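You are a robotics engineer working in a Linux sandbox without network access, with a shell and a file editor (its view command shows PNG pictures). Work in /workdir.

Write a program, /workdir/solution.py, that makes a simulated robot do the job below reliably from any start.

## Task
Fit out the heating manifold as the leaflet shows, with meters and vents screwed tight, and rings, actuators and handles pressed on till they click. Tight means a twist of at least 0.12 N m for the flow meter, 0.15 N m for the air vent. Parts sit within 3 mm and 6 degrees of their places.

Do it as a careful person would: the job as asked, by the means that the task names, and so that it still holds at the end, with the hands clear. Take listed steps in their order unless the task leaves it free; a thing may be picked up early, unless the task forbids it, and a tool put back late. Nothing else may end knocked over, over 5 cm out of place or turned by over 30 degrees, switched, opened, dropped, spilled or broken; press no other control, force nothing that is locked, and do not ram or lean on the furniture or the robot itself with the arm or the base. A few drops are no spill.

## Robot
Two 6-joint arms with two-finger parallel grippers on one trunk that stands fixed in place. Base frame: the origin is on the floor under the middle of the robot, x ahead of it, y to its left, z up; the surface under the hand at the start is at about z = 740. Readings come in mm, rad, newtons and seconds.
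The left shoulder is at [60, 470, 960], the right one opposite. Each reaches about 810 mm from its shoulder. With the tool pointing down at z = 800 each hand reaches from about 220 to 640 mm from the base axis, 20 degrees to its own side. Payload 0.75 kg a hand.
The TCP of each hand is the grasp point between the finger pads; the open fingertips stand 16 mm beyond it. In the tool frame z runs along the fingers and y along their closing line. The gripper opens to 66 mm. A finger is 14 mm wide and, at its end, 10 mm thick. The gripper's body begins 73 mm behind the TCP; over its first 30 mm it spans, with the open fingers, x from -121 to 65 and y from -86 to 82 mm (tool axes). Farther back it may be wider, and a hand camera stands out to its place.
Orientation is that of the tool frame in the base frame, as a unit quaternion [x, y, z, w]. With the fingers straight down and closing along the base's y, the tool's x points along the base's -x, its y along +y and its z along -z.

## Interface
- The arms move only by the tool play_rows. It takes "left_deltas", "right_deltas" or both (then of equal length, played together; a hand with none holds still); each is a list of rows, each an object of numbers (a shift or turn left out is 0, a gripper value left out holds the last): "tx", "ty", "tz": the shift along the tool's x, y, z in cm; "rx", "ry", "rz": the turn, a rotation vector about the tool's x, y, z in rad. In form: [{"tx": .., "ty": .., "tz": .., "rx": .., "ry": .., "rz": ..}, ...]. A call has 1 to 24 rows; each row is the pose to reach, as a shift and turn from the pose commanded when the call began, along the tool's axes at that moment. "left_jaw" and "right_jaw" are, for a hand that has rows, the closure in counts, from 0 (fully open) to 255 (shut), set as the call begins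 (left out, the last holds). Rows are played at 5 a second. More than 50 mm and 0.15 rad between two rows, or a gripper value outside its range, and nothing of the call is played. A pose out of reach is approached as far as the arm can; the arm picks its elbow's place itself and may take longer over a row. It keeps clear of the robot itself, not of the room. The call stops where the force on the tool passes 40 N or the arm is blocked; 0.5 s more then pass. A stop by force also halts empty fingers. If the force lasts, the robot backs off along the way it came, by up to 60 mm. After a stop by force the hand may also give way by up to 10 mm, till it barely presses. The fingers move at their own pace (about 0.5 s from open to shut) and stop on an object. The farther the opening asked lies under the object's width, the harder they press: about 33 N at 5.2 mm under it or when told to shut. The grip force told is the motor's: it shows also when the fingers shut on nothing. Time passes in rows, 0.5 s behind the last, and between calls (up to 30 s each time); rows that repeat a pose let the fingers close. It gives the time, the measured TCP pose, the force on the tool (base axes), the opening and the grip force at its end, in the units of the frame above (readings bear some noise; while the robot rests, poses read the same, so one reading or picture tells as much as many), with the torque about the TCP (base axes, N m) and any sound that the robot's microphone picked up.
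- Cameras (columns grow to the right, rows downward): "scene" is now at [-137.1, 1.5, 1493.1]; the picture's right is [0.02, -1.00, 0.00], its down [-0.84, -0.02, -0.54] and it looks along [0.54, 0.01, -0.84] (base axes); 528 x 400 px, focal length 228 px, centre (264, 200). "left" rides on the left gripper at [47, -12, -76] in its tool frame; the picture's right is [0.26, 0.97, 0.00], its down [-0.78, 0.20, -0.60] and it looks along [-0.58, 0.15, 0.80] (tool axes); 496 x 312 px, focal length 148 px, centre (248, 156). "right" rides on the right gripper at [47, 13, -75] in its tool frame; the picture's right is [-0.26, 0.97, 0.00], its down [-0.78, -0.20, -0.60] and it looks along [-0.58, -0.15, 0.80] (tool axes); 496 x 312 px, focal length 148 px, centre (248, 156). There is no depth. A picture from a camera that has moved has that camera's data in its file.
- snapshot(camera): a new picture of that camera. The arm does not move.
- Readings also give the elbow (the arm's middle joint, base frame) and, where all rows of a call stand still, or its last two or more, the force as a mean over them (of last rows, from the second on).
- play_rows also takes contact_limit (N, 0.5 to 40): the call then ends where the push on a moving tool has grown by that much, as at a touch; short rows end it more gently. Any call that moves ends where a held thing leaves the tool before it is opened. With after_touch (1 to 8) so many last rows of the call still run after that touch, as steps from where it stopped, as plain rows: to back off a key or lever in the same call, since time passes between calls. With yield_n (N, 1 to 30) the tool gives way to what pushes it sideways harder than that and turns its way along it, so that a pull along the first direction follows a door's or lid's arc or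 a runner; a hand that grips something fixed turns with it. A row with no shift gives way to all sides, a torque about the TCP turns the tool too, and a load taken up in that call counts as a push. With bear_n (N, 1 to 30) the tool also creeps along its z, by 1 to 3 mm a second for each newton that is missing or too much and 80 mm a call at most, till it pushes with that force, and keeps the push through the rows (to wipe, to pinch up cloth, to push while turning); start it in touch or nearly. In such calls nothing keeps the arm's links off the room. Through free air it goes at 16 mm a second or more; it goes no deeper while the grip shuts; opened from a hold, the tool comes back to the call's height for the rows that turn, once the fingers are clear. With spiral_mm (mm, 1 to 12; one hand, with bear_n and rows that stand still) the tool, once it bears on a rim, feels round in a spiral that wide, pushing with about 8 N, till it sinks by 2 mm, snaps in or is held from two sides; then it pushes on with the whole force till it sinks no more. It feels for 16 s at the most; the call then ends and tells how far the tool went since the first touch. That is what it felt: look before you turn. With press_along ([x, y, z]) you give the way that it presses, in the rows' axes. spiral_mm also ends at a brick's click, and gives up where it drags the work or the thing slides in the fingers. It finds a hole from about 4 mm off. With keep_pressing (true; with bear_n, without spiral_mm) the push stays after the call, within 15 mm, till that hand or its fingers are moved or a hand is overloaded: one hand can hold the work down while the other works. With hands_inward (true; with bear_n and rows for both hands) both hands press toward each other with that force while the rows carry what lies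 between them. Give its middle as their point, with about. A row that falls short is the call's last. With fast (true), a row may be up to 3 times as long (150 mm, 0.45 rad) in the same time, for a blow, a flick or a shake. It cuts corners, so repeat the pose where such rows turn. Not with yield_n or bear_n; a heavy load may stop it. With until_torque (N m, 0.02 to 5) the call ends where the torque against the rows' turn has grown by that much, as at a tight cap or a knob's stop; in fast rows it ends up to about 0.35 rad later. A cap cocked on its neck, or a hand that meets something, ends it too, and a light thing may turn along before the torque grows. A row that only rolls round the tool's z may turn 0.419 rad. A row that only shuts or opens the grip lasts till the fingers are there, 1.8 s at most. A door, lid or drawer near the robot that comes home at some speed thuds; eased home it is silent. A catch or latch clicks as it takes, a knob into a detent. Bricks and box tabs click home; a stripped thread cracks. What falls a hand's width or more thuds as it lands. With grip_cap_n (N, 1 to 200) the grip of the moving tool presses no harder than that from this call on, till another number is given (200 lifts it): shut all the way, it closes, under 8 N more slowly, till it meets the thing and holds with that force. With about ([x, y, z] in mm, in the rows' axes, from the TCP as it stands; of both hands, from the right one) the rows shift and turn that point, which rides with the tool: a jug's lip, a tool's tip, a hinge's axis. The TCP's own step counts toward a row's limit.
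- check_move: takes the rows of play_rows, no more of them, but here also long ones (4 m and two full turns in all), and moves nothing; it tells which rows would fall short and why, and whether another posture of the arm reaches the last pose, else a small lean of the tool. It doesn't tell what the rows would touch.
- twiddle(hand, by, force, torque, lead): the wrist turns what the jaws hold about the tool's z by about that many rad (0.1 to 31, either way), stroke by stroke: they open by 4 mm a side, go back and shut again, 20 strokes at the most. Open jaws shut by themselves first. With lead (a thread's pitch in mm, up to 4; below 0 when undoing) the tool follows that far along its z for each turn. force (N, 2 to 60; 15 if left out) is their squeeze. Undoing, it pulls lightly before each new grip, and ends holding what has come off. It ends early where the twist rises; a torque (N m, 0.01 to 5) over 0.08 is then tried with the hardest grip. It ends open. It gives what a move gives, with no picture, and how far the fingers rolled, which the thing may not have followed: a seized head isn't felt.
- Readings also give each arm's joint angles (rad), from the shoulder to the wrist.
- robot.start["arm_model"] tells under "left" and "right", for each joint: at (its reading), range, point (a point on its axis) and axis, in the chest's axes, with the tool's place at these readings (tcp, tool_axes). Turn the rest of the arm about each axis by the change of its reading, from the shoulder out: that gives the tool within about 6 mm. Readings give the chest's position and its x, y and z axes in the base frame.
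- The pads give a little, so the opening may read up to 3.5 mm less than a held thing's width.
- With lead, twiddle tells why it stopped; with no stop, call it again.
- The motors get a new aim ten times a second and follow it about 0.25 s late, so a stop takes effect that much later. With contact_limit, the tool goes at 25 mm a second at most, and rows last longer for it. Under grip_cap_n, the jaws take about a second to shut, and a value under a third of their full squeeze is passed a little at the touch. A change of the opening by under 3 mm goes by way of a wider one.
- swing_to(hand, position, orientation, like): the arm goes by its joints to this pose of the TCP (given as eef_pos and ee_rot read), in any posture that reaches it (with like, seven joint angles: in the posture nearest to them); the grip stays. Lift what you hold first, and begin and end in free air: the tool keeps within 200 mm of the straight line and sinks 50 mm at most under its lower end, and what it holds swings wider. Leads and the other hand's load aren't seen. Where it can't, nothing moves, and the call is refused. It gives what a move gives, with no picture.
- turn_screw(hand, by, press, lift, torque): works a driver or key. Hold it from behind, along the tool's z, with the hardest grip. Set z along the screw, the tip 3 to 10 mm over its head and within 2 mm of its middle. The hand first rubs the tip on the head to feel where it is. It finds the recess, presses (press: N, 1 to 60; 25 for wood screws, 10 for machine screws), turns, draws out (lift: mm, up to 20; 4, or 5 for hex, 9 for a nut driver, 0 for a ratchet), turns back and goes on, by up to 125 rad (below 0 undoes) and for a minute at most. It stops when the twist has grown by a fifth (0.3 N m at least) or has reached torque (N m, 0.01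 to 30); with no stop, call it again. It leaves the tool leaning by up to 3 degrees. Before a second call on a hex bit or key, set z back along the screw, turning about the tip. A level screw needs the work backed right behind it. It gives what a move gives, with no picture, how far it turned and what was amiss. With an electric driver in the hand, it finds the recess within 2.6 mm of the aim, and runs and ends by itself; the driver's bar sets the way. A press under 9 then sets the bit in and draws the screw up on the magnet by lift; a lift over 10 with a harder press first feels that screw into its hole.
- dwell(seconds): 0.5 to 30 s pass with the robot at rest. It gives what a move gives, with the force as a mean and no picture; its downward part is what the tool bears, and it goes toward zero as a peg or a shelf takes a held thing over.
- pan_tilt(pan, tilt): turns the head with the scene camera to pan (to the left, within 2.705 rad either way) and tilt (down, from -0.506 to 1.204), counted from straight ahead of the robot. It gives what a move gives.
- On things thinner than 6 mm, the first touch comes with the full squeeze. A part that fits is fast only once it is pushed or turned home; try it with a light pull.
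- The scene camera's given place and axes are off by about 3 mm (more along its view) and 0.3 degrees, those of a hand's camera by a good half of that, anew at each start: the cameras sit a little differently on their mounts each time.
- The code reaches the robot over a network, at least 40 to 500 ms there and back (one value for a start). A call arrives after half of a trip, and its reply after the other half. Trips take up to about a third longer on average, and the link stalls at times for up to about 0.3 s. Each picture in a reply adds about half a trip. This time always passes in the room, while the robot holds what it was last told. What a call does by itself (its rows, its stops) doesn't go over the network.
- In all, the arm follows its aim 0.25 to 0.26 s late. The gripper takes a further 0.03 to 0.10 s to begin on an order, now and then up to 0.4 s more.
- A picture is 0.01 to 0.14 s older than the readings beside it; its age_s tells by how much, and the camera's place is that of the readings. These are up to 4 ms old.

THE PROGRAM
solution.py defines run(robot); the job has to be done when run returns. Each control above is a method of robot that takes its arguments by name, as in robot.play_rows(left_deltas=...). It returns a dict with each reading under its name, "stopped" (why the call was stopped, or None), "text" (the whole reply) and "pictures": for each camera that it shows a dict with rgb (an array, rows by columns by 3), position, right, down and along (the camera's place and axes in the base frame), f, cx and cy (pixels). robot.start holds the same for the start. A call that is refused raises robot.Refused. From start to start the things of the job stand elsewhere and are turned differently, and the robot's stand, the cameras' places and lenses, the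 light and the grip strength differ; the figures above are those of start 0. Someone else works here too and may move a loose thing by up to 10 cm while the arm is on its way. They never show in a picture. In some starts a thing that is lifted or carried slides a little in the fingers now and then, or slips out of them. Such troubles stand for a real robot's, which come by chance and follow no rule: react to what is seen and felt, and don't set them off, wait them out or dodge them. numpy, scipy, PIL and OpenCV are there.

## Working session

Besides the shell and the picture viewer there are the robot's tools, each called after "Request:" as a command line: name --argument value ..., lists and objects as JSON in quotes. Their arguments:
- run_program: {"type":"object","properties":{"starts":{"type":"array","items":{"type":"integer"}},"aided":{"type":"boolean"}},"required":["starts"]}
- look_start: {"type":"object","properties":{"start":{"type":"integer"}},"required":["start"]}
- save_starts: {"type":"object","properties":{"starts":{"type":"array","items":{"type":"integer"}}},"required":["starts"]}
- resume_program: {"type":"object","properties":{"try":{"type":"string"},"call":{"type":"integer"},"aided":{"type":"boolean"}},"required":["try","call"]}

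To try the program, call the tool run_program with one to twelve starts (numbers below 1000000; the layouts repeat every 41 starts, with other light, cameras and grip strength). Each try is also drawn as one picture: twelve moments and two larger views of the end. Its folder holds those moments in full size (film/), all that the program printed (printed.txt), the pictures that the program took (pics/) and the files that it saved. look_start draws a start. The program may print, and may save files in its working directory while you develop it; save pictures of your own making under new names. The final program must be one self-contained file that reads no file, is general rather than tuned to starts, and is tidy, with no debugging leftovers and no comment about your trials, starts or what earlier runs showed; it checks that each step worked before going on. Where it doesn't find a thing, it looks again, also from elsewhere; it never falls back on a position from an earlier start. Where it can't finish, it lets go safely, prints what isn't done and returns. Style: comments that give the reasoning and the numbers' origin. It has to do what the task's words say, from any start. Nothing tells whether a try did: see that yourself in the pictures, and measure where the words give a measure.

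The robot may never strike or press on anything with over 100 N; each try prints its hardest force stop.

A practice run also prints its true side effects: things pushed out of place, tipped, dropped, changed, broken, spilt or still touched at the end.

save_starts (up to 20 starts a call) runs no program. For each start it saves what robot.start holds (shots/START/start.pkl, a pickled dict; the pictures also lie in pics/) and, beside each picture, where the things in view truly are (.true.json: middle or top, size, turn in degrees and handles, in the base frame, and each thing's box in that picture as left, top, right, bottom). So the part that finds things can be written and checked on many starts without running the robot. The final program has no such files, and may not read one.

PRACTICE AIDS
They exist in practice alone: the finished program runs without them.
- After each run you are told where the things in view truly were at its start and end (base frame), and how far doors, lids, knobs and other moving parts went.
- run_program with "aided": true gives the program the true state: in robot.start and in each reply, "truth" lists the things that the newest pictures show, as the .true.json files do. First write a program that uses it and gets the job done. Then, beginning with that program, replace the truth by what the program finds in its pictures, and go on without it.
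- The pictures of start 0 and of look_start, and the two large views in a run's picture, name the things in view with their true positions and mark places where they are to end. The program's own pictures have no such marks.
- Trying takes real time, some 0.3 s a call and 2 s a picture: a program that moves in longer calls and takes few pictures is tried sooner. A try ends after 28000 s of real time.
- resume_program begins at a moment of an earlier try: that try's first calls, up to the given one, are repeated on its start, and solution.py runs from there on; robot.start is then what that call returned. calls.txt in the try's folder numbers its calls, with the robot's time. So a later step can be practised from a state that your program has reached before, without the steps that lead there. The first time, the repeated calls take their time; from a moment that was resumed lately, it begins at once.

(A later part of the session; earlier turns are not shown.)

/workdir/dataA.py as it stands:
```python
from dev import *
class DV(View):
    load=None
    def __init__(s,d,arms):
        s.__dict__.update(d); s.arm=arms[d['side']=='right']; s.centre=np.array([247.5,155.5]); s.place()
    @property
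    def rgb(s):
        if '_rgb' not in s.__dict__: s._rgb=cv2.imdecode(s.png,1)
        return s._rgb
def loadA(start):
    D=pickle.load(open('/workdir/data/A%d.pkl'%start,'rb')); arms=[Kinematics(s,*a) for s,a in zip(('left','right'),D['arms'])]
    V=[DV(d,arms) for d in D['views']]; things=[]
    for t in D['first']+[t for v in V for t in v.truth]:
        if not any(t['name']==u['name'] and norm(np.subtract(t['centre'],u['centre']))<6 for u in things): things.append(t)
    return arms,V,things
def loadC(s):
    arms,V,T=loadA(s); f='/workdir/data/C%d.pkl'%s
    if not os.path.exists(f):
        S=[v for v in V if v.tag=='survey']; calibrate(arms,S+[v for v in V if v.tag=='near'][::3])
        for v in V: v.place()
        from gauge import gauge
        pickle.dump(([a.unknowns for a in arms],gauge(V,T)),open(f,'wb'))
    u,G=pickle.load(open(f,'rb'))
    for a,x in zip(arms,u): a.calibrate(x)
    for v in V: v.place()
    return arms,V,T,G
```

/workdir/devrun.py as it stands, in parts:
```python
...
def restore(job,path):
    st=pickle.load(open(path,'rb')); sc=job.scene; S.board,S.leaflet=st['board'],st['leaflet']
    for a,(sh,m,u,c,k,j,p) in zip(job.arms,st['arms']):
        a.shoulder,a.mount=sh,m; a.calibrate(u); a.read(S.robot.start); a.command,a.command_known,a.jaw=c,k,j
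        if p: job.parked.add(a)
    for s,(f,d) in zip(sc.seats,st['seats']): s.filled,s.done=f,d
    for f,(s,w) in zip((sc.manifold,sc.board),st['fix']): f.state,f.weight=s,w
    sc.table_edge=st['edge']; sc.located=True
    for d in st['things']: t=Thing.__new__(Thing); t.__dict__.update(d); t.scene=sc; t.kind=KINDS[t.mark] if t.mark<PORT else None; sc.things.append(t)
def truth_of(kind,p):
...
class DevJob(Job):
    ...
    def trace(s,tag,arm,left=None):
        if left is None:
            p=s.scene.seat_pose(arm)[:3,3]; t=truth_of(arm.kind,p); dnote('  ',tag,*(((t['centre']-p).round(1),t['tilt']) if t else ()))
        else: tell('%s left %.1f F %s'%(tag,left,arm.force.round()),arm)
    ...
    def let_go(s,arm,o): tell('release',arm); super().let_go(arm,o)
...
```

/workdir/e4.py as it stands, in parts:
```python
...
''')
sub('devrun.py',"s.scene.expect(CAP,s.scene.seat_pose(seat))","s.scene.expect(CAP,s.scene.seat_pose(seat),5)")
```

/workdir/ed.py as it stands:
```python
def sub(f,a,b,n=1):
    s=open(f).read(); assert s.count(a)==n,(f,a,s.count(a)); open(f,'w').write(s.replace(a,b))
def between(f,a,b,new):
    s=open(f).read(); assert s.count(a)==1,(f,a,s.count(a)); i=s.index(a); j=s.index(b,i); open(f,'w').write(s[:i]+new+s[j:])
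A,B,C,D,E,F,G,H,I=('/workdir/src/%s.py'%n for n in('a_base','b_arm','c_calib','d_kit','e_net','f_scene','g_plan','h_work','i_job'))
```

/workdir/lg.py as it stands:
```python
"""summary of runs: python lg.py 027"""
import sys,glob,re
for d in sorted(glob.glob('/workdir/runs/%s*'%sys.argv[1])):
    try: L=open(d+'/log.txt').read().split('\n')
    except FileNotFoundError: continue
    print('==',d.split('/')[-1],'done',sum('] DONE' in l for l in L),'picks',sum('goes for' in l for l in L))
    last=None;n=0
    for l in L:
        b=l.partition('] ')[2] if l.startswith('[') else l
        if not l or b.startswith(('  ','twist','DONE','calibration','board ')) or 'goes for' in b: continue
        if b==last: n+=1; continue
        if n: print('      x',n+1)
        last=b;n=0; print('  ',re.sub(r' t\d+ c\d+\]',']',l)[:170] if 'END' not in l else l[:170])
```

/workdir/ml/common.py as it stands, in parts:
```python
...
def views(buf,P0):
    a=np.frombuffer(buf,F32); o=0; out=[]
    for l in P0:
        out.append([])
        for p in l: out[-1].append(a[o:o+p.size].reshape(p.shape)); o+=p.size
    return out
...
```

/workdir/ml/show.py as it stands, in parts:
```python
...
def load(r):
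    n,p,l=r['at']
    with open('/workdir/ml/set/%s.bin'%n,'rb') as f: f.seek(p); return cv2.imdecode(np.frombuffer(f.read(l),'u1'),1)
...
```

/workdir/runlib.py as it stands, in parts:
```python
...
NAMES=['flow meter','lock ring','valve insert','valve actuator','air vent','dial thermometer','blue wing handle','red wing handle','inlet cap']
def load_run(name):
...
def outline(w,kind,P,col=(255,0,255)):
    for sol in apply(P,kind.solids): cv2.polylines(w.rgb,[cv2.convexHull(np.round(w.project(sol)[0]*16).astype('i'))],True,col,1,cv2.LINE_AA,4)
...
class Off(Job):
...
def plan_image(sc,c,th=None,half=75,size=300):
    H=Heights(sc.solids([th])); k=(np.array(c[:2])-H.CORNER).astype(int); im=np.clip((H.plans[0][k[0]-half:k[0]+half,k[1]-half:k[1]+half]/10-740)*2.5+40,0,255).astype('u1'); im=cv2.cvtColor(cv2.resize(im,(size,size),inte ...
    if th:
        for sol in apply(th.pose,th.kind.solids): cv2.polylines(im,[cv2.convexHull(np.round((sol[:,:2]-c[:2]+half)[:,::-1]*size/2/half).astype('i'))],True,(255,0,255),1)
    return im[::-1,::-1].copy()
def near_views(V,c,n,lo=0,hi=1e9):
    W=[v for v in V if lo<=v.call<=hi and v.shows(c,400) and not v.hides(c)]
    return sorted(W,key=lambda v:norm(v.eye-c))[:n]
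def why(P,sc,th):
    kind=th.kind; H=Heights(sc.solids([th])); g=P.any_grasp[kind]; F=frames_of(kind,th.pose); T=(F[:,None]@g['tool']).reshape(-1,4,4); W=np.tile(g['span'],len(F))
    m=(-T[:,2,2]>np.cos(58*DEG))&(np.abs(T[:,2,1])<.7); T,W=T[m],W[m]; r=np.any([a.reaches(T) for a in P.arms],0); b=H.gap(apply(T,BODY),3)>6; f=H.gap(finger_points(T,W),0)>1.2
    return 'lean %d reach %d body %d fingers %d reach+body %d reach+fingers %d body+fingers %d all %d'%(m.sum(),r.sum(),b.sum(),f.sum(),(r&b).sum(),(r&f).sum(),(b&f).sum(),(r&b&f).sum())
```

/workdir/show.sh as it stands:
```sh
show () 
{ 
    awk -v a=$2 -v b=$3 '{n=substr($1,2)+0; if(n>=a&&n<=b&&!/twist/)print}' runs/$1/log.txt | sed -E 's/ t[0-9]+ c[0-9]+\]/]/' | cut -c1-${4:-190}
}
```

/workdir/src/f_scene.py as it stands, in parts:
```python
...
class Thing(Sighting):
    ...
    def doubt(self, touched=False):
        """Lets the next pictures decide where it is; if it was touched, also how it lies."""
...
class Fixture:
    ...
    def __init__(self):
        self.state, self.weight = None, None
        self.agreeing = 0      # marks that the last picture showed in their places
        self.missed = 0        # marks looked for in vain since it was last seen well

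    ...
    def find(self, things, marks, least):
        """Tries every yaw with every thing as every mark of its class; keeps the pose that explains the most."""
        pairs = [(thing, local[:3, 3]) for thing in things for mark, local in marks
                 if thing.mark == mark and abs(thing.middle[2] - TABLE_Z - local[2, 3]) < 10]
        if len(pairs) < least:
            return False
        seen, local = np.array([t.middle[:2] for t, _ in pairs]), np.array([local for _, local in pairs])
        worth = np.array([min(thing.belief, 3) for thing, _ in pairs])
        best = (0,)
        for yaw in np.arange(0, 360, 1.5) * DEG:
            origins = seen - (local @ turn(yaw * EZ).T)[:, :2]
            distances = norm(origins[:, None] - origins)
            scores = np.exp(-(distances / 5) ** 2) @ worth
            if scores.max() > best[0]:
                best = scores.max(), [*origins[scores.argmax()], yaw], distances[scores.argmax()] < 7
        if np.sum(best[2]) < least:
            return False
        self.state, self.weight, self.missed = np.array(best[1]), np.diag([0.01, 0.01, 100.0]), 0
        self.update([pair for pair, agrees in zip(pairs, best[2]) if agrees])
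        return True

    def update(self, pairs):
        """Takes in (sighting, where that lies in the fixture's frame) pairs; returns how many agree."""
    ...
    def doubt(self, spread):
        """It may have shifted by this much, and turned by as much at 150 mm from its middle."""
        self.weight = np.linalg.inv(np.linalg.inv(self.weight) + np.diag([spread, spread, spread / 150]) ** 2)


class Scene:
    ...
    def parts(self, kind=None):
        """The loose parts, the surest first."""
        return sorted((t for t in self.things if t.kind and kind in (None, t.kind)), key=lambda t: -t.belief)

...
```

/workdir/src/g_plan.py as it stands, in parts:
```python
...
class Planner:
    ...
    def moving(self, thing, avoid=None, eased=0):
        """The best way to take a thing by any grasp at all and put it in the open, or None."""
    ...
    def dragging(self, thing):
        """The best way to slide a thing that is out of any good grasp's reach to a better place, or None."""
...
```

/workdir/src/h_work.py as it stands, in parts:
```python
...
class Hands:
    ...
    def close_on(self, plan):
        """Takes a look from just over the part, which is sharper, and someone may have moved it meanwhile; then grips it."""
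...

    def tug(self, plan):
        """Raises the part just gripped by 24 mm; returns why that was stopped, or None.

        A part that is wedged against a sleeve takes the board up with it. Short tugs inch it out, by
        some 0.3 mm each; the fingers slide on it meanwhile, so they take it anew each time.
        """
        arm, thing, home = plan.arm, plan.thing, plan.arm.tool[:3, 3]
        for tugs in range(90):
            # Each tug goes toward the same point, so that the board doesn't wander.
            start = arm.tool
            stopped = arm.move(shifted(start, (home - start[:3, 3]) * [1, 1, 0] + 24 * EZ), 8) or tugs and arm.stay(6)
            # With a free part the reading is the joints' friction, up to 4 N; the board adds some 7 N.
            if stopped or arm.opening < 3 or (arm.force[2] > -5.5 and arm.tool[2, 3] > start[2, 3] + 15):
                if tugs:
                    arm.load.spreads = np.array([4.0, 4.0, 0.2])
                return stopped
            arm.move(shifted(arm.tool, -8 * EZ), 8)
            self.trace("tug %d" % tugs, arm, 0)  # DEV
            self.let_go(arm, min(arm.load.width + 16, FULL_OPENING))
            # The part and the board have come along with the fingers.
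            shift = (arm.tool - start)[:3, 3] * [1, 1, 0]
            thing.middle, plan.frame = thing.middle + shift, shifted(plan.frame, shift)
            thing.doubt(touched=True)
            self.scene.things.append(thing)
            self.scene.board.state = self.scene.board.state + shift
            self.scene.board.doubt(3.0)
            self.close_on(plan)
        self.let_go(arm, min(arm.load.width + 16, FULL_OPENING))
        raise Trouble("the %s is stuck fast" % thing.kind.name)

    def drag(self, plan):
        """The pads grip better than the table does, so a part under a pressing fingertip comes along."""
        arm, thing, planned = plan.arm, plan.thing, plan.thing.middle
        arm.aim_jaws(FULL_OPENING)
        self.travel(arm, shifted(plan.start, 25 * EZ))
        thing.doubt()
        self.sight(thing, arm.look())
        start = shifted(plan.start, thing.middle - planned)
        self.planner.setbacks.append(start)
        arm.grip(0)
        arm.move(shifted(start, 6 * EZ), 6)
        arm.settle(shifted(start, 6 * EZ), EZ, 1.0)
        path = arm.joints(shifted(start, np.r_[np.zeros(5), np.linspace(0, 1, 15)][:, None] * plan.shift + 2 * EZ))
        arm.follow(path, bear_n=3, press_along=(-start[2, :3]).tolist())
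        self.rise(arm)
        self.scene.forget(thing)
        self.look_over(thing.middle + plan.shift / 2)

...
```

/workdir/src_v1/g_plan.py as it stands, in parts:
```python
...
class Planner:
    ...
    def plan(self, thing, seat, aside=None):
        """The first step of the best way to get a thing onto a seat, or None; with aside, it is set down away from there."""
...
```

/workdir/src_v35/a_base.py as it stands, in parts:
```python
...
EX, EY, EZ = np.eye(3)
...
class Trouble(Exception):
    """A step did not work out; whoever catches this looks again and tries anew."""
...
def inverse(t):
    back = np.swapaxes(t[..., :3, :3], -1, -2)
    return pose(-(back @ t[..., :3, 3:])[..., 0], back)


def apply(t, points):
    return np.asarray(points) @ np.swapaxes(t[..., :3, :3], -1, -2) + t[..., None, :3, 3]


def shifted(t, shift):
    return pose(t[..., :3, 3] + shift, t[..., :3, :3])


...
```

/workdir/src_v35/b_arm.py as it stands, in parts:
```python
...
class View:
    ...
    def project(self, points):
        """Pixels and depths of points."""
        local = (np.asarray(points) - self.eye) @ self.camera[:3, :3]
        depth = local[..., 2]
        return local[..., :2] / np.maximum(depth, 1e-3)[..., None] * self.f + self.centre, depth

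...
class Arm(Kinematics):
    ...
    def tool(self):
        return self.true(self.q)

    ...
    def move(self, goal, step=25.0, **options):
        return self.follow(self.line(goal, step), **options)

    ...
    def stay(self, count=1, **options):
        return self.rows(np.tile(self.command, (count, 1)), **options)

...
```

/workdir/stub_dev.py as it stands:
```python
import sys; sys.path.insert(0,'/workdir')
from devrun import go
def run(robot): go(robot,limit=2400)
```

```bash
cd /workdir; cat > t73.py <<'E'
import sys,pickle,numpy as np
f=open('runs/%s/views.pkl'%sys.argv[1],'rb'); k=0
while True:
    try: v=pickle.load(f)
    except EOFError: break
    T=v['truth'] or []; c=[t for t in T if t['name']=='inlet cap' and t['centre'][1]>110]; b=[t for t in T if t['name']=='manifold kit board']; k+=1
    if c and k%int(sys.argv[2])==0: print(v['call'],c[0]['centre'],c[0]['tilt'],b and (b[0]['centre'],b[0]['tilt'],b[0]['yaw']))
E
python t73.py 041_start118 4 | head -40; . ./show.sh; show 041_start118 0 1900 130 | grep -v -E "tug|release" | head -12
```

```text
24 [485.0, 232.0, 765.0] 2 []
32 [485.0, 232.0, 765.0] 2 []
40 [485.0, 232.0, 765.0] 2 []
48 [485.0, 232.0, 765.0] 2 []
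57 [485.0, 232.0, 765.0] 2 []
65 [485.0, 232.0, 765.0] 2 []
73 [485.0, 232.0, 765.0] 2 []
95 [476.0, 235.0, 765.0] 1 []
141 [477.0, 235.0, 765.0] 1 []
181 [478.0, 236.0, 766.0] 1 []
224 [476.0, 238.0, 767.0] 1 []
267 [478.0, 237.0, 767.0] 2 []
314 [477.0, 238.0, 768.0] 2 []
362 [475.0, 239.0, 768.0] 2 []
405 [476.0, 237.0, 769.0] 2 []
448 [474.0, 238.0, 770.0] 2 []
492 [476.0, 237.0, 771.0] 2 []
534 [477.0, 238.0, 771.0] 3 []
579 [477.0, 239.0, 772.0] 3 []
625 [476.0, 239.0, 773.0] 5 []
669 [475.0, 239.0, 774.0] 6 []
714 [474.0, 239.0, 775.0] 7 []
755 [474.0, 240.0, 776.0] 9 []
803 [474.0, 242.0, 777.0] 10 []
846 [476.0, 248.0, 777.0] 6 []
862 [481.0, 246.0, 777.0] 6 []
870 [481.0, 246.0, 777.0] 6 []
878 [481.0, 246.0, 777.0] 6 []
888 [481.0, 246.0, 777.0] 6 []
896 [481.0, 246.0, 777.0] 6 []
904 [481.0, 246.0, 777.0] 6 []
916 [481.0, 246.0, 777.0] 6 []
962 [469.0, 254.0, 777.0] 5 []
983 [467.0, 255.0, 787.0] 4 []
1031 [465.0, 257.0, 788.0] 7 []
1055 [467.0, 258.0, 790.0] 5 []
1066 [467.0, 258.0, 790.0] 5 []
1099 [460.0, 264.0, 795.0] 7 []
1107 [460.0, 264.0, 795.0] 7 []
1117 [460.0, 264.0, 795.0] 7 []
[0 p0] inlet cap on the blue bar at -187: the left arm goes for the inlet cap at [470. 228. 764.]
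[16 p2] the inlet cap slipped out
[21 p3] looking for a inlet cap
[73 p28] inlet cap on the blue bar at -187: the left arm goes for the inlet cap at [488. 228. 765.]
[851 p100] the inlet cap slipped out
[856 p101] looking for a inlet cap
[908 p126] inlet cap on the blue bar at -187: the left arm goes for the inlet cap at [484. 242. 777.]
[954 p130] the inlet cap slipped out
[959 p131] looking for a actuator
[964 p133] inlet cap on the blue bar at -187: the left arm goes for the inlet cap at [472. 250. 777.]
[1040 p140] the inlet cap slipped out
[1045 p141] looking for a lock ring
```

View /workdir/runs/041_start118/film.png

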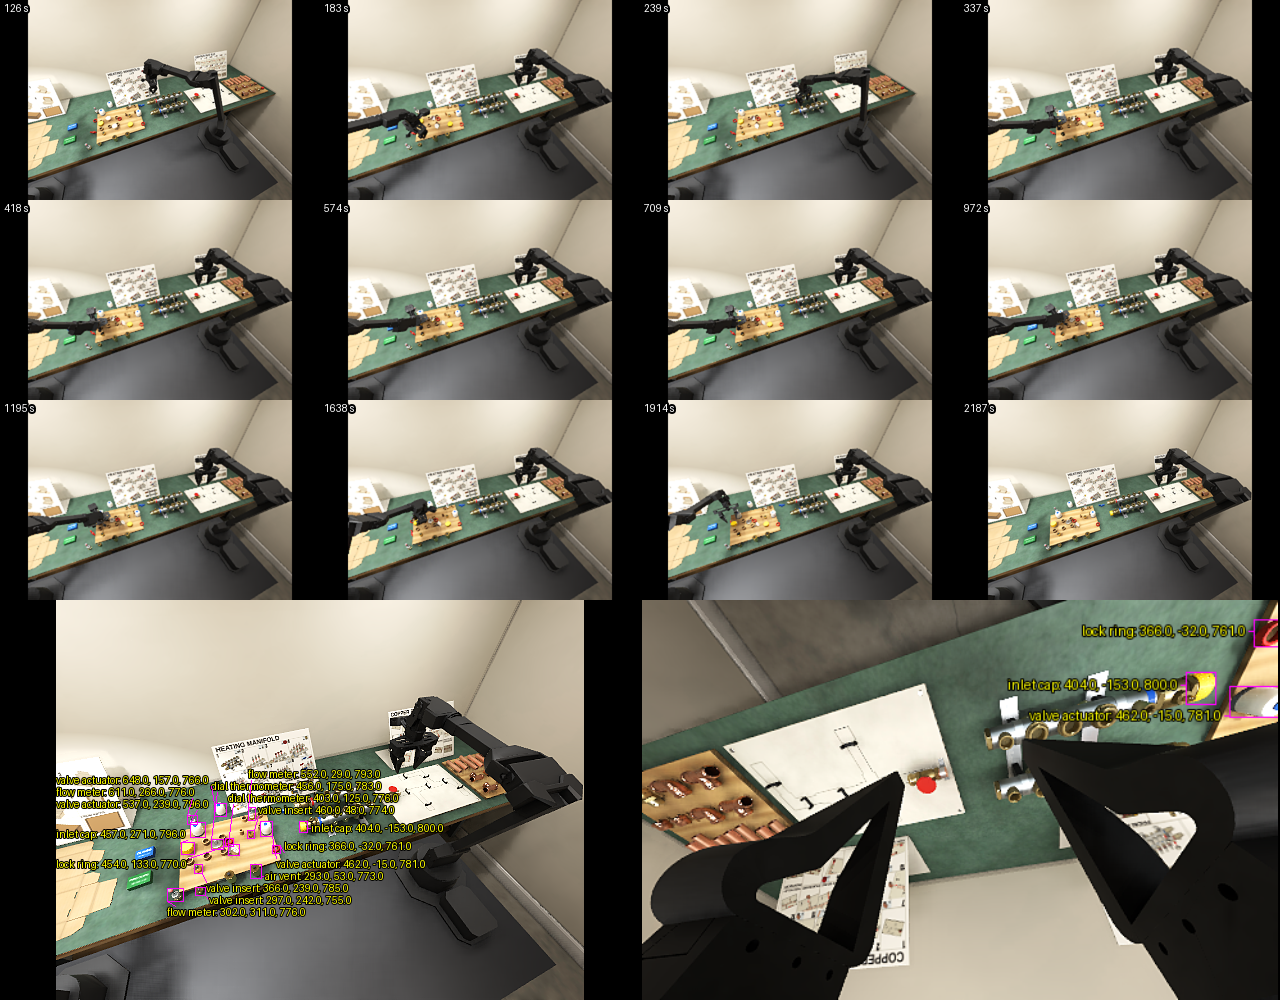

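```bash
cd /workdir; python - <<'E'
from ed import *
between(H,'    def tug(self, plan):','    def drag(self, plan):','''    def tug(self, plan):
        """Raises the part just gripped by 24 mm; returns why that was stopped, or None.

        A part that is wedged against a sleeve takes the board up with it. Gentle tugs inch it out, by
        some 0.5 mm each; the fingers slide on it meanwhile, so they take it anew each time.
        """
        arm, thing, board = plan.arm, plan.thing, self.scene.board

        def held_down():
            """With a free part the reading is the joints' friction, up to 4 N; the board adds some 7 N."""
            return not arm.stopped and arm.opening > 3 and (arm.force[2] < -5.5 or arm.tool[2, 3] < start[2, 3] + 15)

        for tugs in range(80):
            # The board tends to wander, so from the second tug on it is drawn toward where it was found.
            start = arm.tool
            back = ((board.first_pose @ inverse(board.pose) @ start - start)[:3, 3]) * (tugs > 0)
            arm.move(shifted(start, np.clip(back, -8, 8) + 24 * EZ), 8)
            taut = arm.tool[2, 3]
            for _ in range(4):
                if held_down() and arm.tool[2, 3] < taut + 2.5:
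                    arm.stay(6)
            if not held_down():
                if tugs:
                    arm.load.spreads = np.array([4.0, 4.0, 0.2])
                return arm.stopped
            arm.move(shifted(arm.tool, -8 * EZ), 8)
            self.trace("tug %d" % tugs, arm, 0)  # DEV
            self.let_go(arm, min(arm.load.width + 16, FULL_OPENING))
            # The part and the board have come along with the fingers.
            shift = (arm.tool - start)[:3, 3] * [1, 1, 0]
            thing.middle, plan.frame, board.state = thing.middle + shift, shifted(plan.frame, shift), board.state + shift
            thing.doubt(touched=True)
            board.doubt(3.0)
            self.scene.things.append(thing)
            self.close_on(plan)
        self.let_go(arm, min(arm.load.width + 16, FULL_OPENING))
        raise Trouble("the %s is stuck fast" % thing.kind.name)

''')
sub(F,'''        self.state, self.weight = None, None
''','''        self.state, self.weight = None, None
        self.first_pose = None
''')
sub(F,'''        self.update([pair for pair, agrees in zip(pairs, best[2]) if agrees])
''','''        self.update([pair for pair, agrees in zip(pairs, best[2]) if agrees])
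        if self.first_pose is None:
            self.first_pose = self.pose
''')
sub('devrun.py',"st['fix']): f.state,f.weight=s,w\n","st['fix']): f.state,f.weight=s,w; f.first_pose=f.pose\n")
sub('devrun.py',"t.__dict__.update(d); t.scene=sc;","t.__dict__.update(d); t.prior=d.get('prior',.1*t.axis); t.scene=sc;")
sub('runlib.py',"t.__dict__.update(d); t.scene=sc;","t.__dict__.update(d); t.prior=d.get('prior',.1*t.axis); t.scene=sc;")
E
. ./show.sh; grep -n "red handle" runs/034_start137/log.txt | cut -c1-130 | head -30; python lg.py 034 | cut -c1-220
```

```text
245:[1169 p149 t2098 c89] no red handle could be got at
246:[1173 p151 t2107 c93] no red handle could be got at
247:[1177 p153 t2116 c98] no red handle could be got at
248:[1183 p156 t2131 c101] no red handle could be got at
249:[1187 p158 t2137 c103] no red handle could be got at
250:[1191 p160 t2145 c105] no red handle could be got at
251:[1195 p162 t2154 c108] no red handle could be got at
252:[1201 p165 t2167 c110] no red handle could be got at
253:[1205 p167 t2174 c113] no red handle could be got at
254:[1209 p169 t2184 c115] no red handle could be got at
255:[1213 p171 t2191 c117] no red handle could be got at
256:[1220 p174 t2205 c120] no red handle could be got at
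257:[1222 p175 t2207 c122] red handle on the red bar at -153: the right arm goes for the red handle at [307.  47. 747.]
259:[1233 p178 t2240 c125] no red handle could be got at
260:[1235 p179 t2242 c127] red handle on the red bar at -153: the left arm goes for the red handle at [309.  48. 747.]
261:[1246 p181 t2269 c127] looking for a red handle
262:[1249 p182 t2276 c129] red handle on the red bar at -153: the left arm goes for the red handle at [304.  67. 747.]
264:[1268 p185 t2321 c130] red handle on the red bar at -153: the left arm goes for the red handle at [380. 378. 746.]
266:[1285 p188 t2352 c130] red handle on the red bar at -153: the right arm goes for the red handle at [372.  26. 764.]
274:[1315 p192 t2401 c131] DONE red handle on the red bar at -153 [-1.5  3.4  0. ] 0
== 034_start101 done 24 picks 35
   [408 p59] the lock ring isn't where it was
   [742 p109] looking for a actuator
   [1183 p160] the inlet cap slipped out
   [1188 p161] looking for a inlet cap
   [1255 p173] the inlet cap isn't where it was
   [1297 p183 t2317 c102] END real 2158 s; not done: []
== 034_start134 done 24 picks 36
   [112 p37] the flow meter slipped out
   [115 p38] looking for a flow meter
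   [1358 p164] the inlet cap on the red bar at -187 stuck 4 mm short
   [1396 p166] the inlet cap on the red bar at -187 stuck 14 mm short
   [1400 p167] there is no room for the hand
   [1450 p175] the inlet cap isn't where it was
   [1514 p188 t3086 c109] END real 2804 s; not done: []
== 034_start135 done 24 picks 37
   [214 p44] the flow meter slipped out
   [217 p45] looking for a flow meter
   [248 p51] the flow meter isn't where it was
   [792 p100] the fingers met something on their way to the valve insert
   [958 p126] the actuator slipped out
   [961 p127] looking for a actuator
   [1108 p146] the air vent on the red bar at 100 stuck 10 mm short
   [1118 p148] the air vent on the red bar at 100 stuck 11 mm short
   [1494 p194 t2728 c101] END real 2517 s; not done: []
== 034_start137 done 24 picks 34
   [1169 p149] no red handle could be got at
      x 12
   [1227 p176] there is no room for the hand
   [1233 p178] no red handle could be got at
   [1246 p181] looking for a red handle
   [1393 p206 t2555 c133] END real 2394 s; not done: []
== 034_start138 done 5 picks 8
   [502 p67] the lock ring slipped out
   [505 p68] looking for a lock ring
   [616 p120] no lock ring could be got at
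      x 19
   [1641 p592 t3075 c142] END real 2502 s; not done: ['lock ring on the red bar at -50', 'valve insert on the blue bar at 50']
== 034_start139 done 24 picks 32
   [416 p61] the fingers closed to 0 mm on the lock ring, not to 29
   [419 p62] looking for a lock ring
   [912 p128] the air vent slipped out
   [915 p129] looking for a air vent
   [1114 p149] the blue handle slipped out
   [1118 p150] looking for a blue handle
   [1269 p179 t2526 c86] END real 2301 s; not done: []
== 034_start169 done 19 picks 53
   [620 p84] the fingers closed to 0 mm on the valve insert, not to 23
   [1019 p133] the inlet cap isn't where it was
   [1358 p174] the inlet cap slipped out
   [1361 p175] looking for a inlet cap
   [1381 p178] the fingers met something on their way to the inlet cap
   [1382 p178] RESURVEY 0 29
   [1484 p217] the inlet cap slipped out
   [1487 p218] looking for a inlet cap
   [1500 p221] the fingers met something on their way to the inlet cap
      x 2
   [1515 p224] RESURVEY 1 30
   [1617 p265] the inlet cap isn't where it was
   [1634 p268] the inlet cap slipped out
   [1637 p269] looking for a inlet cap
   [1655 p273] the inlet cap slipped out
   [1660 p274] looking for a inlet cap
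   [1673 p277] the inlet cap slipped out
   [1676 p278] looking for a inlet cap
   [1689 p281] the inlet cap slipped out
   [1690 p281] RESURVEY 0 26
   [1761 p313] the way was stopped: out of reach
   [1776 p316] the inlet cap slipped out
   [1779 p317] looking for a inlet cap
   [1798 p320] the fingers met something on their way to the inlet cap
   [1799 p320] RESURVEY 0 30
   [1891 p358] the inlet cap slipped out
   [1894 p359] looking for a inlet cap
   [1918 p362] the inlet cap slipped out
   [1923 p363] looking for a inlet cap
   [1941 p366] the inlet cap slipped out
   [1944 p366] RESURVEY 2 26
   [2016 p398] the way was stopped: out of reach
   [2038 p401] the inlet cap slipped out
   [2041 p402] looking for a inlet cap
   [2064 p405] the fingers met something on their way to the inlet cap
   [2065 p405] RESURVEY 0 25
   [2135 p437] the way was stopped: out of reach
   [2138 p437 t3935 c156] END real 3562 s; not done: ['inlet cap on the blue bar at -187']
== 034_start175 done 5 picks 27
   [506 p75] the lock ring slipped out
   [509 p76] looking for a lock ring
   [651 p135] no lock ring could be got at
      x 2
   [729 p150] the lock ring on the red bar at -50 stuck -2 mm short
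   [743 p152] the lock ring on the red bar at -50 stuck -3 mm short
   [788 p158] the lock ring on the red bar at -50 stuck -2 mm short
      x 2
   [848 p166] the lock ring on the red bar at -50 stuck -3 mm short
   [869 p168] the lock ring on the red bar at -50 stuck -2 mm short
   [904 p174] the lock ring on the red bar at -50 stuck -5 mm short
   [925 p176] the lock ring on the red bar at -50 stuck -10 mm short
   [930 p177] there is no room for the hand
      x 2
   [981 p186] the lock ring on the red bar at -50 stuck -6 mm short
   [996 p188] the lock ring on the red bar at -50 stuck -8 mm short
   [1042 p194] the lock ring on the red bar at -50 stuck -1 mm short
      x 2
   [1062 p196] the lock ring slipped out
   [1065 p197] looking for a lock ring
   [1105 p202] the lock ring on the red bar at -50 stuck -2 mm short
      x 2
   [1165 p210] the lock ring on the red bar at -50 stuck -3 mm short
      x 2
   [1217 p218] the lock ring on the red bar at -50 stuck -6 mm short
   [1231 p220] the lock ring on the red bar at -50 stuck -11 mm short
   [1287 p226] the lock ring on the red bar at -50 stuck -2 mm short
      x 4
   [1394 p242] the lock ring on the red bar at -50 stuck -9 mm short
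   [1409 p244] the lock ring on the red bar at -50 stuck -10 mm short
   [1413 p245] there is no room for the hand
      x 2
   [1427 p249 t2779 c101] END real 2640 s; not done: ['lock ring on the red bar at -50', 'valve insert on the blue bar at 50']
== 034_start225 done 24 picks 35
   [529 p79] the valve insert slipped out
   [532 p80] looking for a valve insert
   [1029 p134] the thermometer isn't where it was
   [1036 p137] the thermometer lies otherwise than it seemed
   [1299 p179 t2322 c87] END real 2181 s; not done: []
== 034_start228 done 24 picks 29
   [544 p70] the fingers closed to 0 mm on the valve insert, not to 23
   [863 p117] the air vent on the red bar at 100 stuck 9 mm short
   [1124 p143] there is no room for the hand
   [1254 p166 t2193 c71] END real 2066 s; not done: []
== 034_start229 done 24 picks 35
   [640 p100] looking for a air vent
   [1114 p150] the thermometer on the red bar at -100 stuck 15 mm short
   [1164 p158] the thermometer on the blue bar at -100 stuck 20 mm short
   [1349 p187 t2777 c92] END real 2484 s; not done: []
== 034_start232 done 24 picks 32
   [1175 p153] the inlet cap isn't where it was
   [1239 p168 t2192 c81] END real 2050 s; not done: []
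```

```bash
cd /workdir; . ./show.sh; show 034_start137 1215 1290 170 | grep -v "no red"; cat > t74.py <<'E'
from runlib import *
import sys
name,call,k=sys.argv[1],int(sys.argv[2]),int(sys.argv[3])
J=Off(name,call); sc=J.scene; P=J.planner; arms,V=load_run(name); ims=[]
for th in sc.parts(KINDS[k]):
    print(th.middle.round(1),th.axis.round(2),th.wing.round(2),th.belief,th.odds,apply(inverse(sc.board.pose),[th.middle]).round(),sc.table_edge); print(why(P,sc,th))
    for e in (0,1,2): m=P.moving(th,None,e); print('moving',e,m and (m.cost,m.arm.side))
    d=P.dragging(th); print('drag',d and (d.cost,d.shift))
    ims.append(plan_image(sc,th.middle,th))
    for v in near_views(V,th.middle,3,call-60,call+5):
        p=v.project(th.middle)[0]; outline(v,th.kind,th.pose); M=np.array([[3,0,150-3*p[0]],[0,3,150-3*p[1]]]); ims.append(cv2.warpAffine(v.rgb,M,(300,300),flags=cv2.INTER_CUBIC))
        print([(t['centre'],t['tilt'],t['yaw']) for t in v.truth if t['name']==NAMES[k]])
cv2.imwrite('o.png',np.hstack(ims)[...,::-1])
E
python t74.py 034_start137 1180 7
```

```text
[1222 p175] red handle on the red bar at -153: the right arm goes for the red handle at [307.  47. 747.]
[1227 p176] there is no room for the hand
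[1235 p179] red handle on the red bar at -153: the left arm goes for the red handle at [309.  48. 747.]
[1246 p181] looking for a red handle
[1249 p182] red handle on the red bar at -153: the left arm goes for the red handle at [304.  67. 747.]
[1266 p185]    release w 50.8 slid [ 1.6 -0.2] 3.6 true-est [-3.4  3.   0.1] tilt 94 91
[1268 p185] red handle on the red bar at -153: the left arm goes for the red handle at [380. 378. 746.]
[1283 p188]    release w 51.2 slid [-1. -0.] 3.8 true-est [-3.1  3.2  0.3] tilt 4 0
[1285 p188] red handle on the red bar at -153: the right arm goes for the red handle at [372.  26. 764.]
[308.5  48.7 746.7] [-0.96  0.29  0.  ] [-0.29 -0.96 -0.  ] 4.0 59.92735537219047 [[-145.  -94.    7.]] 256.0
lean 920 reach 736 body 474 fingers 0 reach+body 422 reach+fingers 0 body+fingers 0 all 0
moving 0 None
moving 1 None
moving 2 None
drag None
[([305.0, 51.0, 747.0], 90, -107.0)]
[([305.0, 51.0, 747.0], 90, -107.0)]
[([305.0, 51.0, 747.0], 90, -107.0)]
```

View /workdir/o.png

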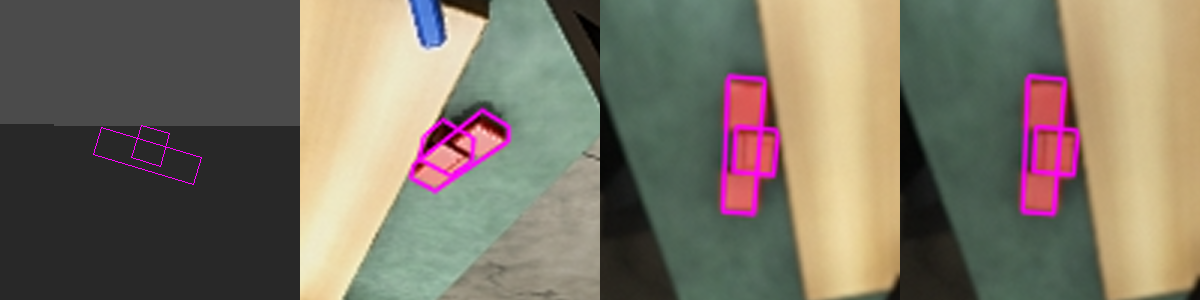

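```bash
cd /workdir && ls && wc -l src/* && cat stub_dev.py && cat mk.py
```

```text
F0.pkl
G0.pkl
__pycache__
collect.py
data
dataA.py
dev.py
devrun.py
e1.py
e2.py
e3.py
e34.py
e35.py
e4.py
ed.py
ex.py
exp_stick.py
exp_wedge.py
final.py
fixes.py
gauge.py
jobs1.sh
lg.py
mk.py
ml
mont.py
o.png
old
pics
plans.pkl
runlib.py
runs
shots
show.sh
solution.py
src
src_v1
src_v27
src_v31
src_v33
src_v34
src_v35
start0
stats.py
stub_dev.py
t10.py
t11.py
t12.py
t13.py
t14.py
t15.py
t16.py
t17.py
t18.py
t19.py
t30.py
t31.py
t32.py
t33.py
t34.py
t35.py
t36.py
t37.py
t4.py
t40.py
t41.py
t42.py
t43.py
t44.py
t45.py
t46.py
t47.py
t48.py
t49.py
t5.py
t50.py
t51.py
t52.py
t53.py
t54.py
t55.py
t56.py
t6.py
t60.py
t61.py
t62.py
t63.py
t64.py
t65.py
t66.py
t67.py
t68.py
t7.py
t70.py
t71.py
t72.py
t73.py
t74.py
t8.py
t9.py
tplan.py
v
vis.py
      0 src/__pycache__
    110 src/a_base.py
    312 src/b_arm.py
    107 src/c_calib.py
    129 src/d_kit.py
    176 src/e_net.py
    343 src/f_scene.py
    401 src/g_plan.py
    630 src/h_work.py
    204 src/i_job.py
     43 src/j_weights.py
   2455 totalwc: src/__pycache__: Is a directory
```

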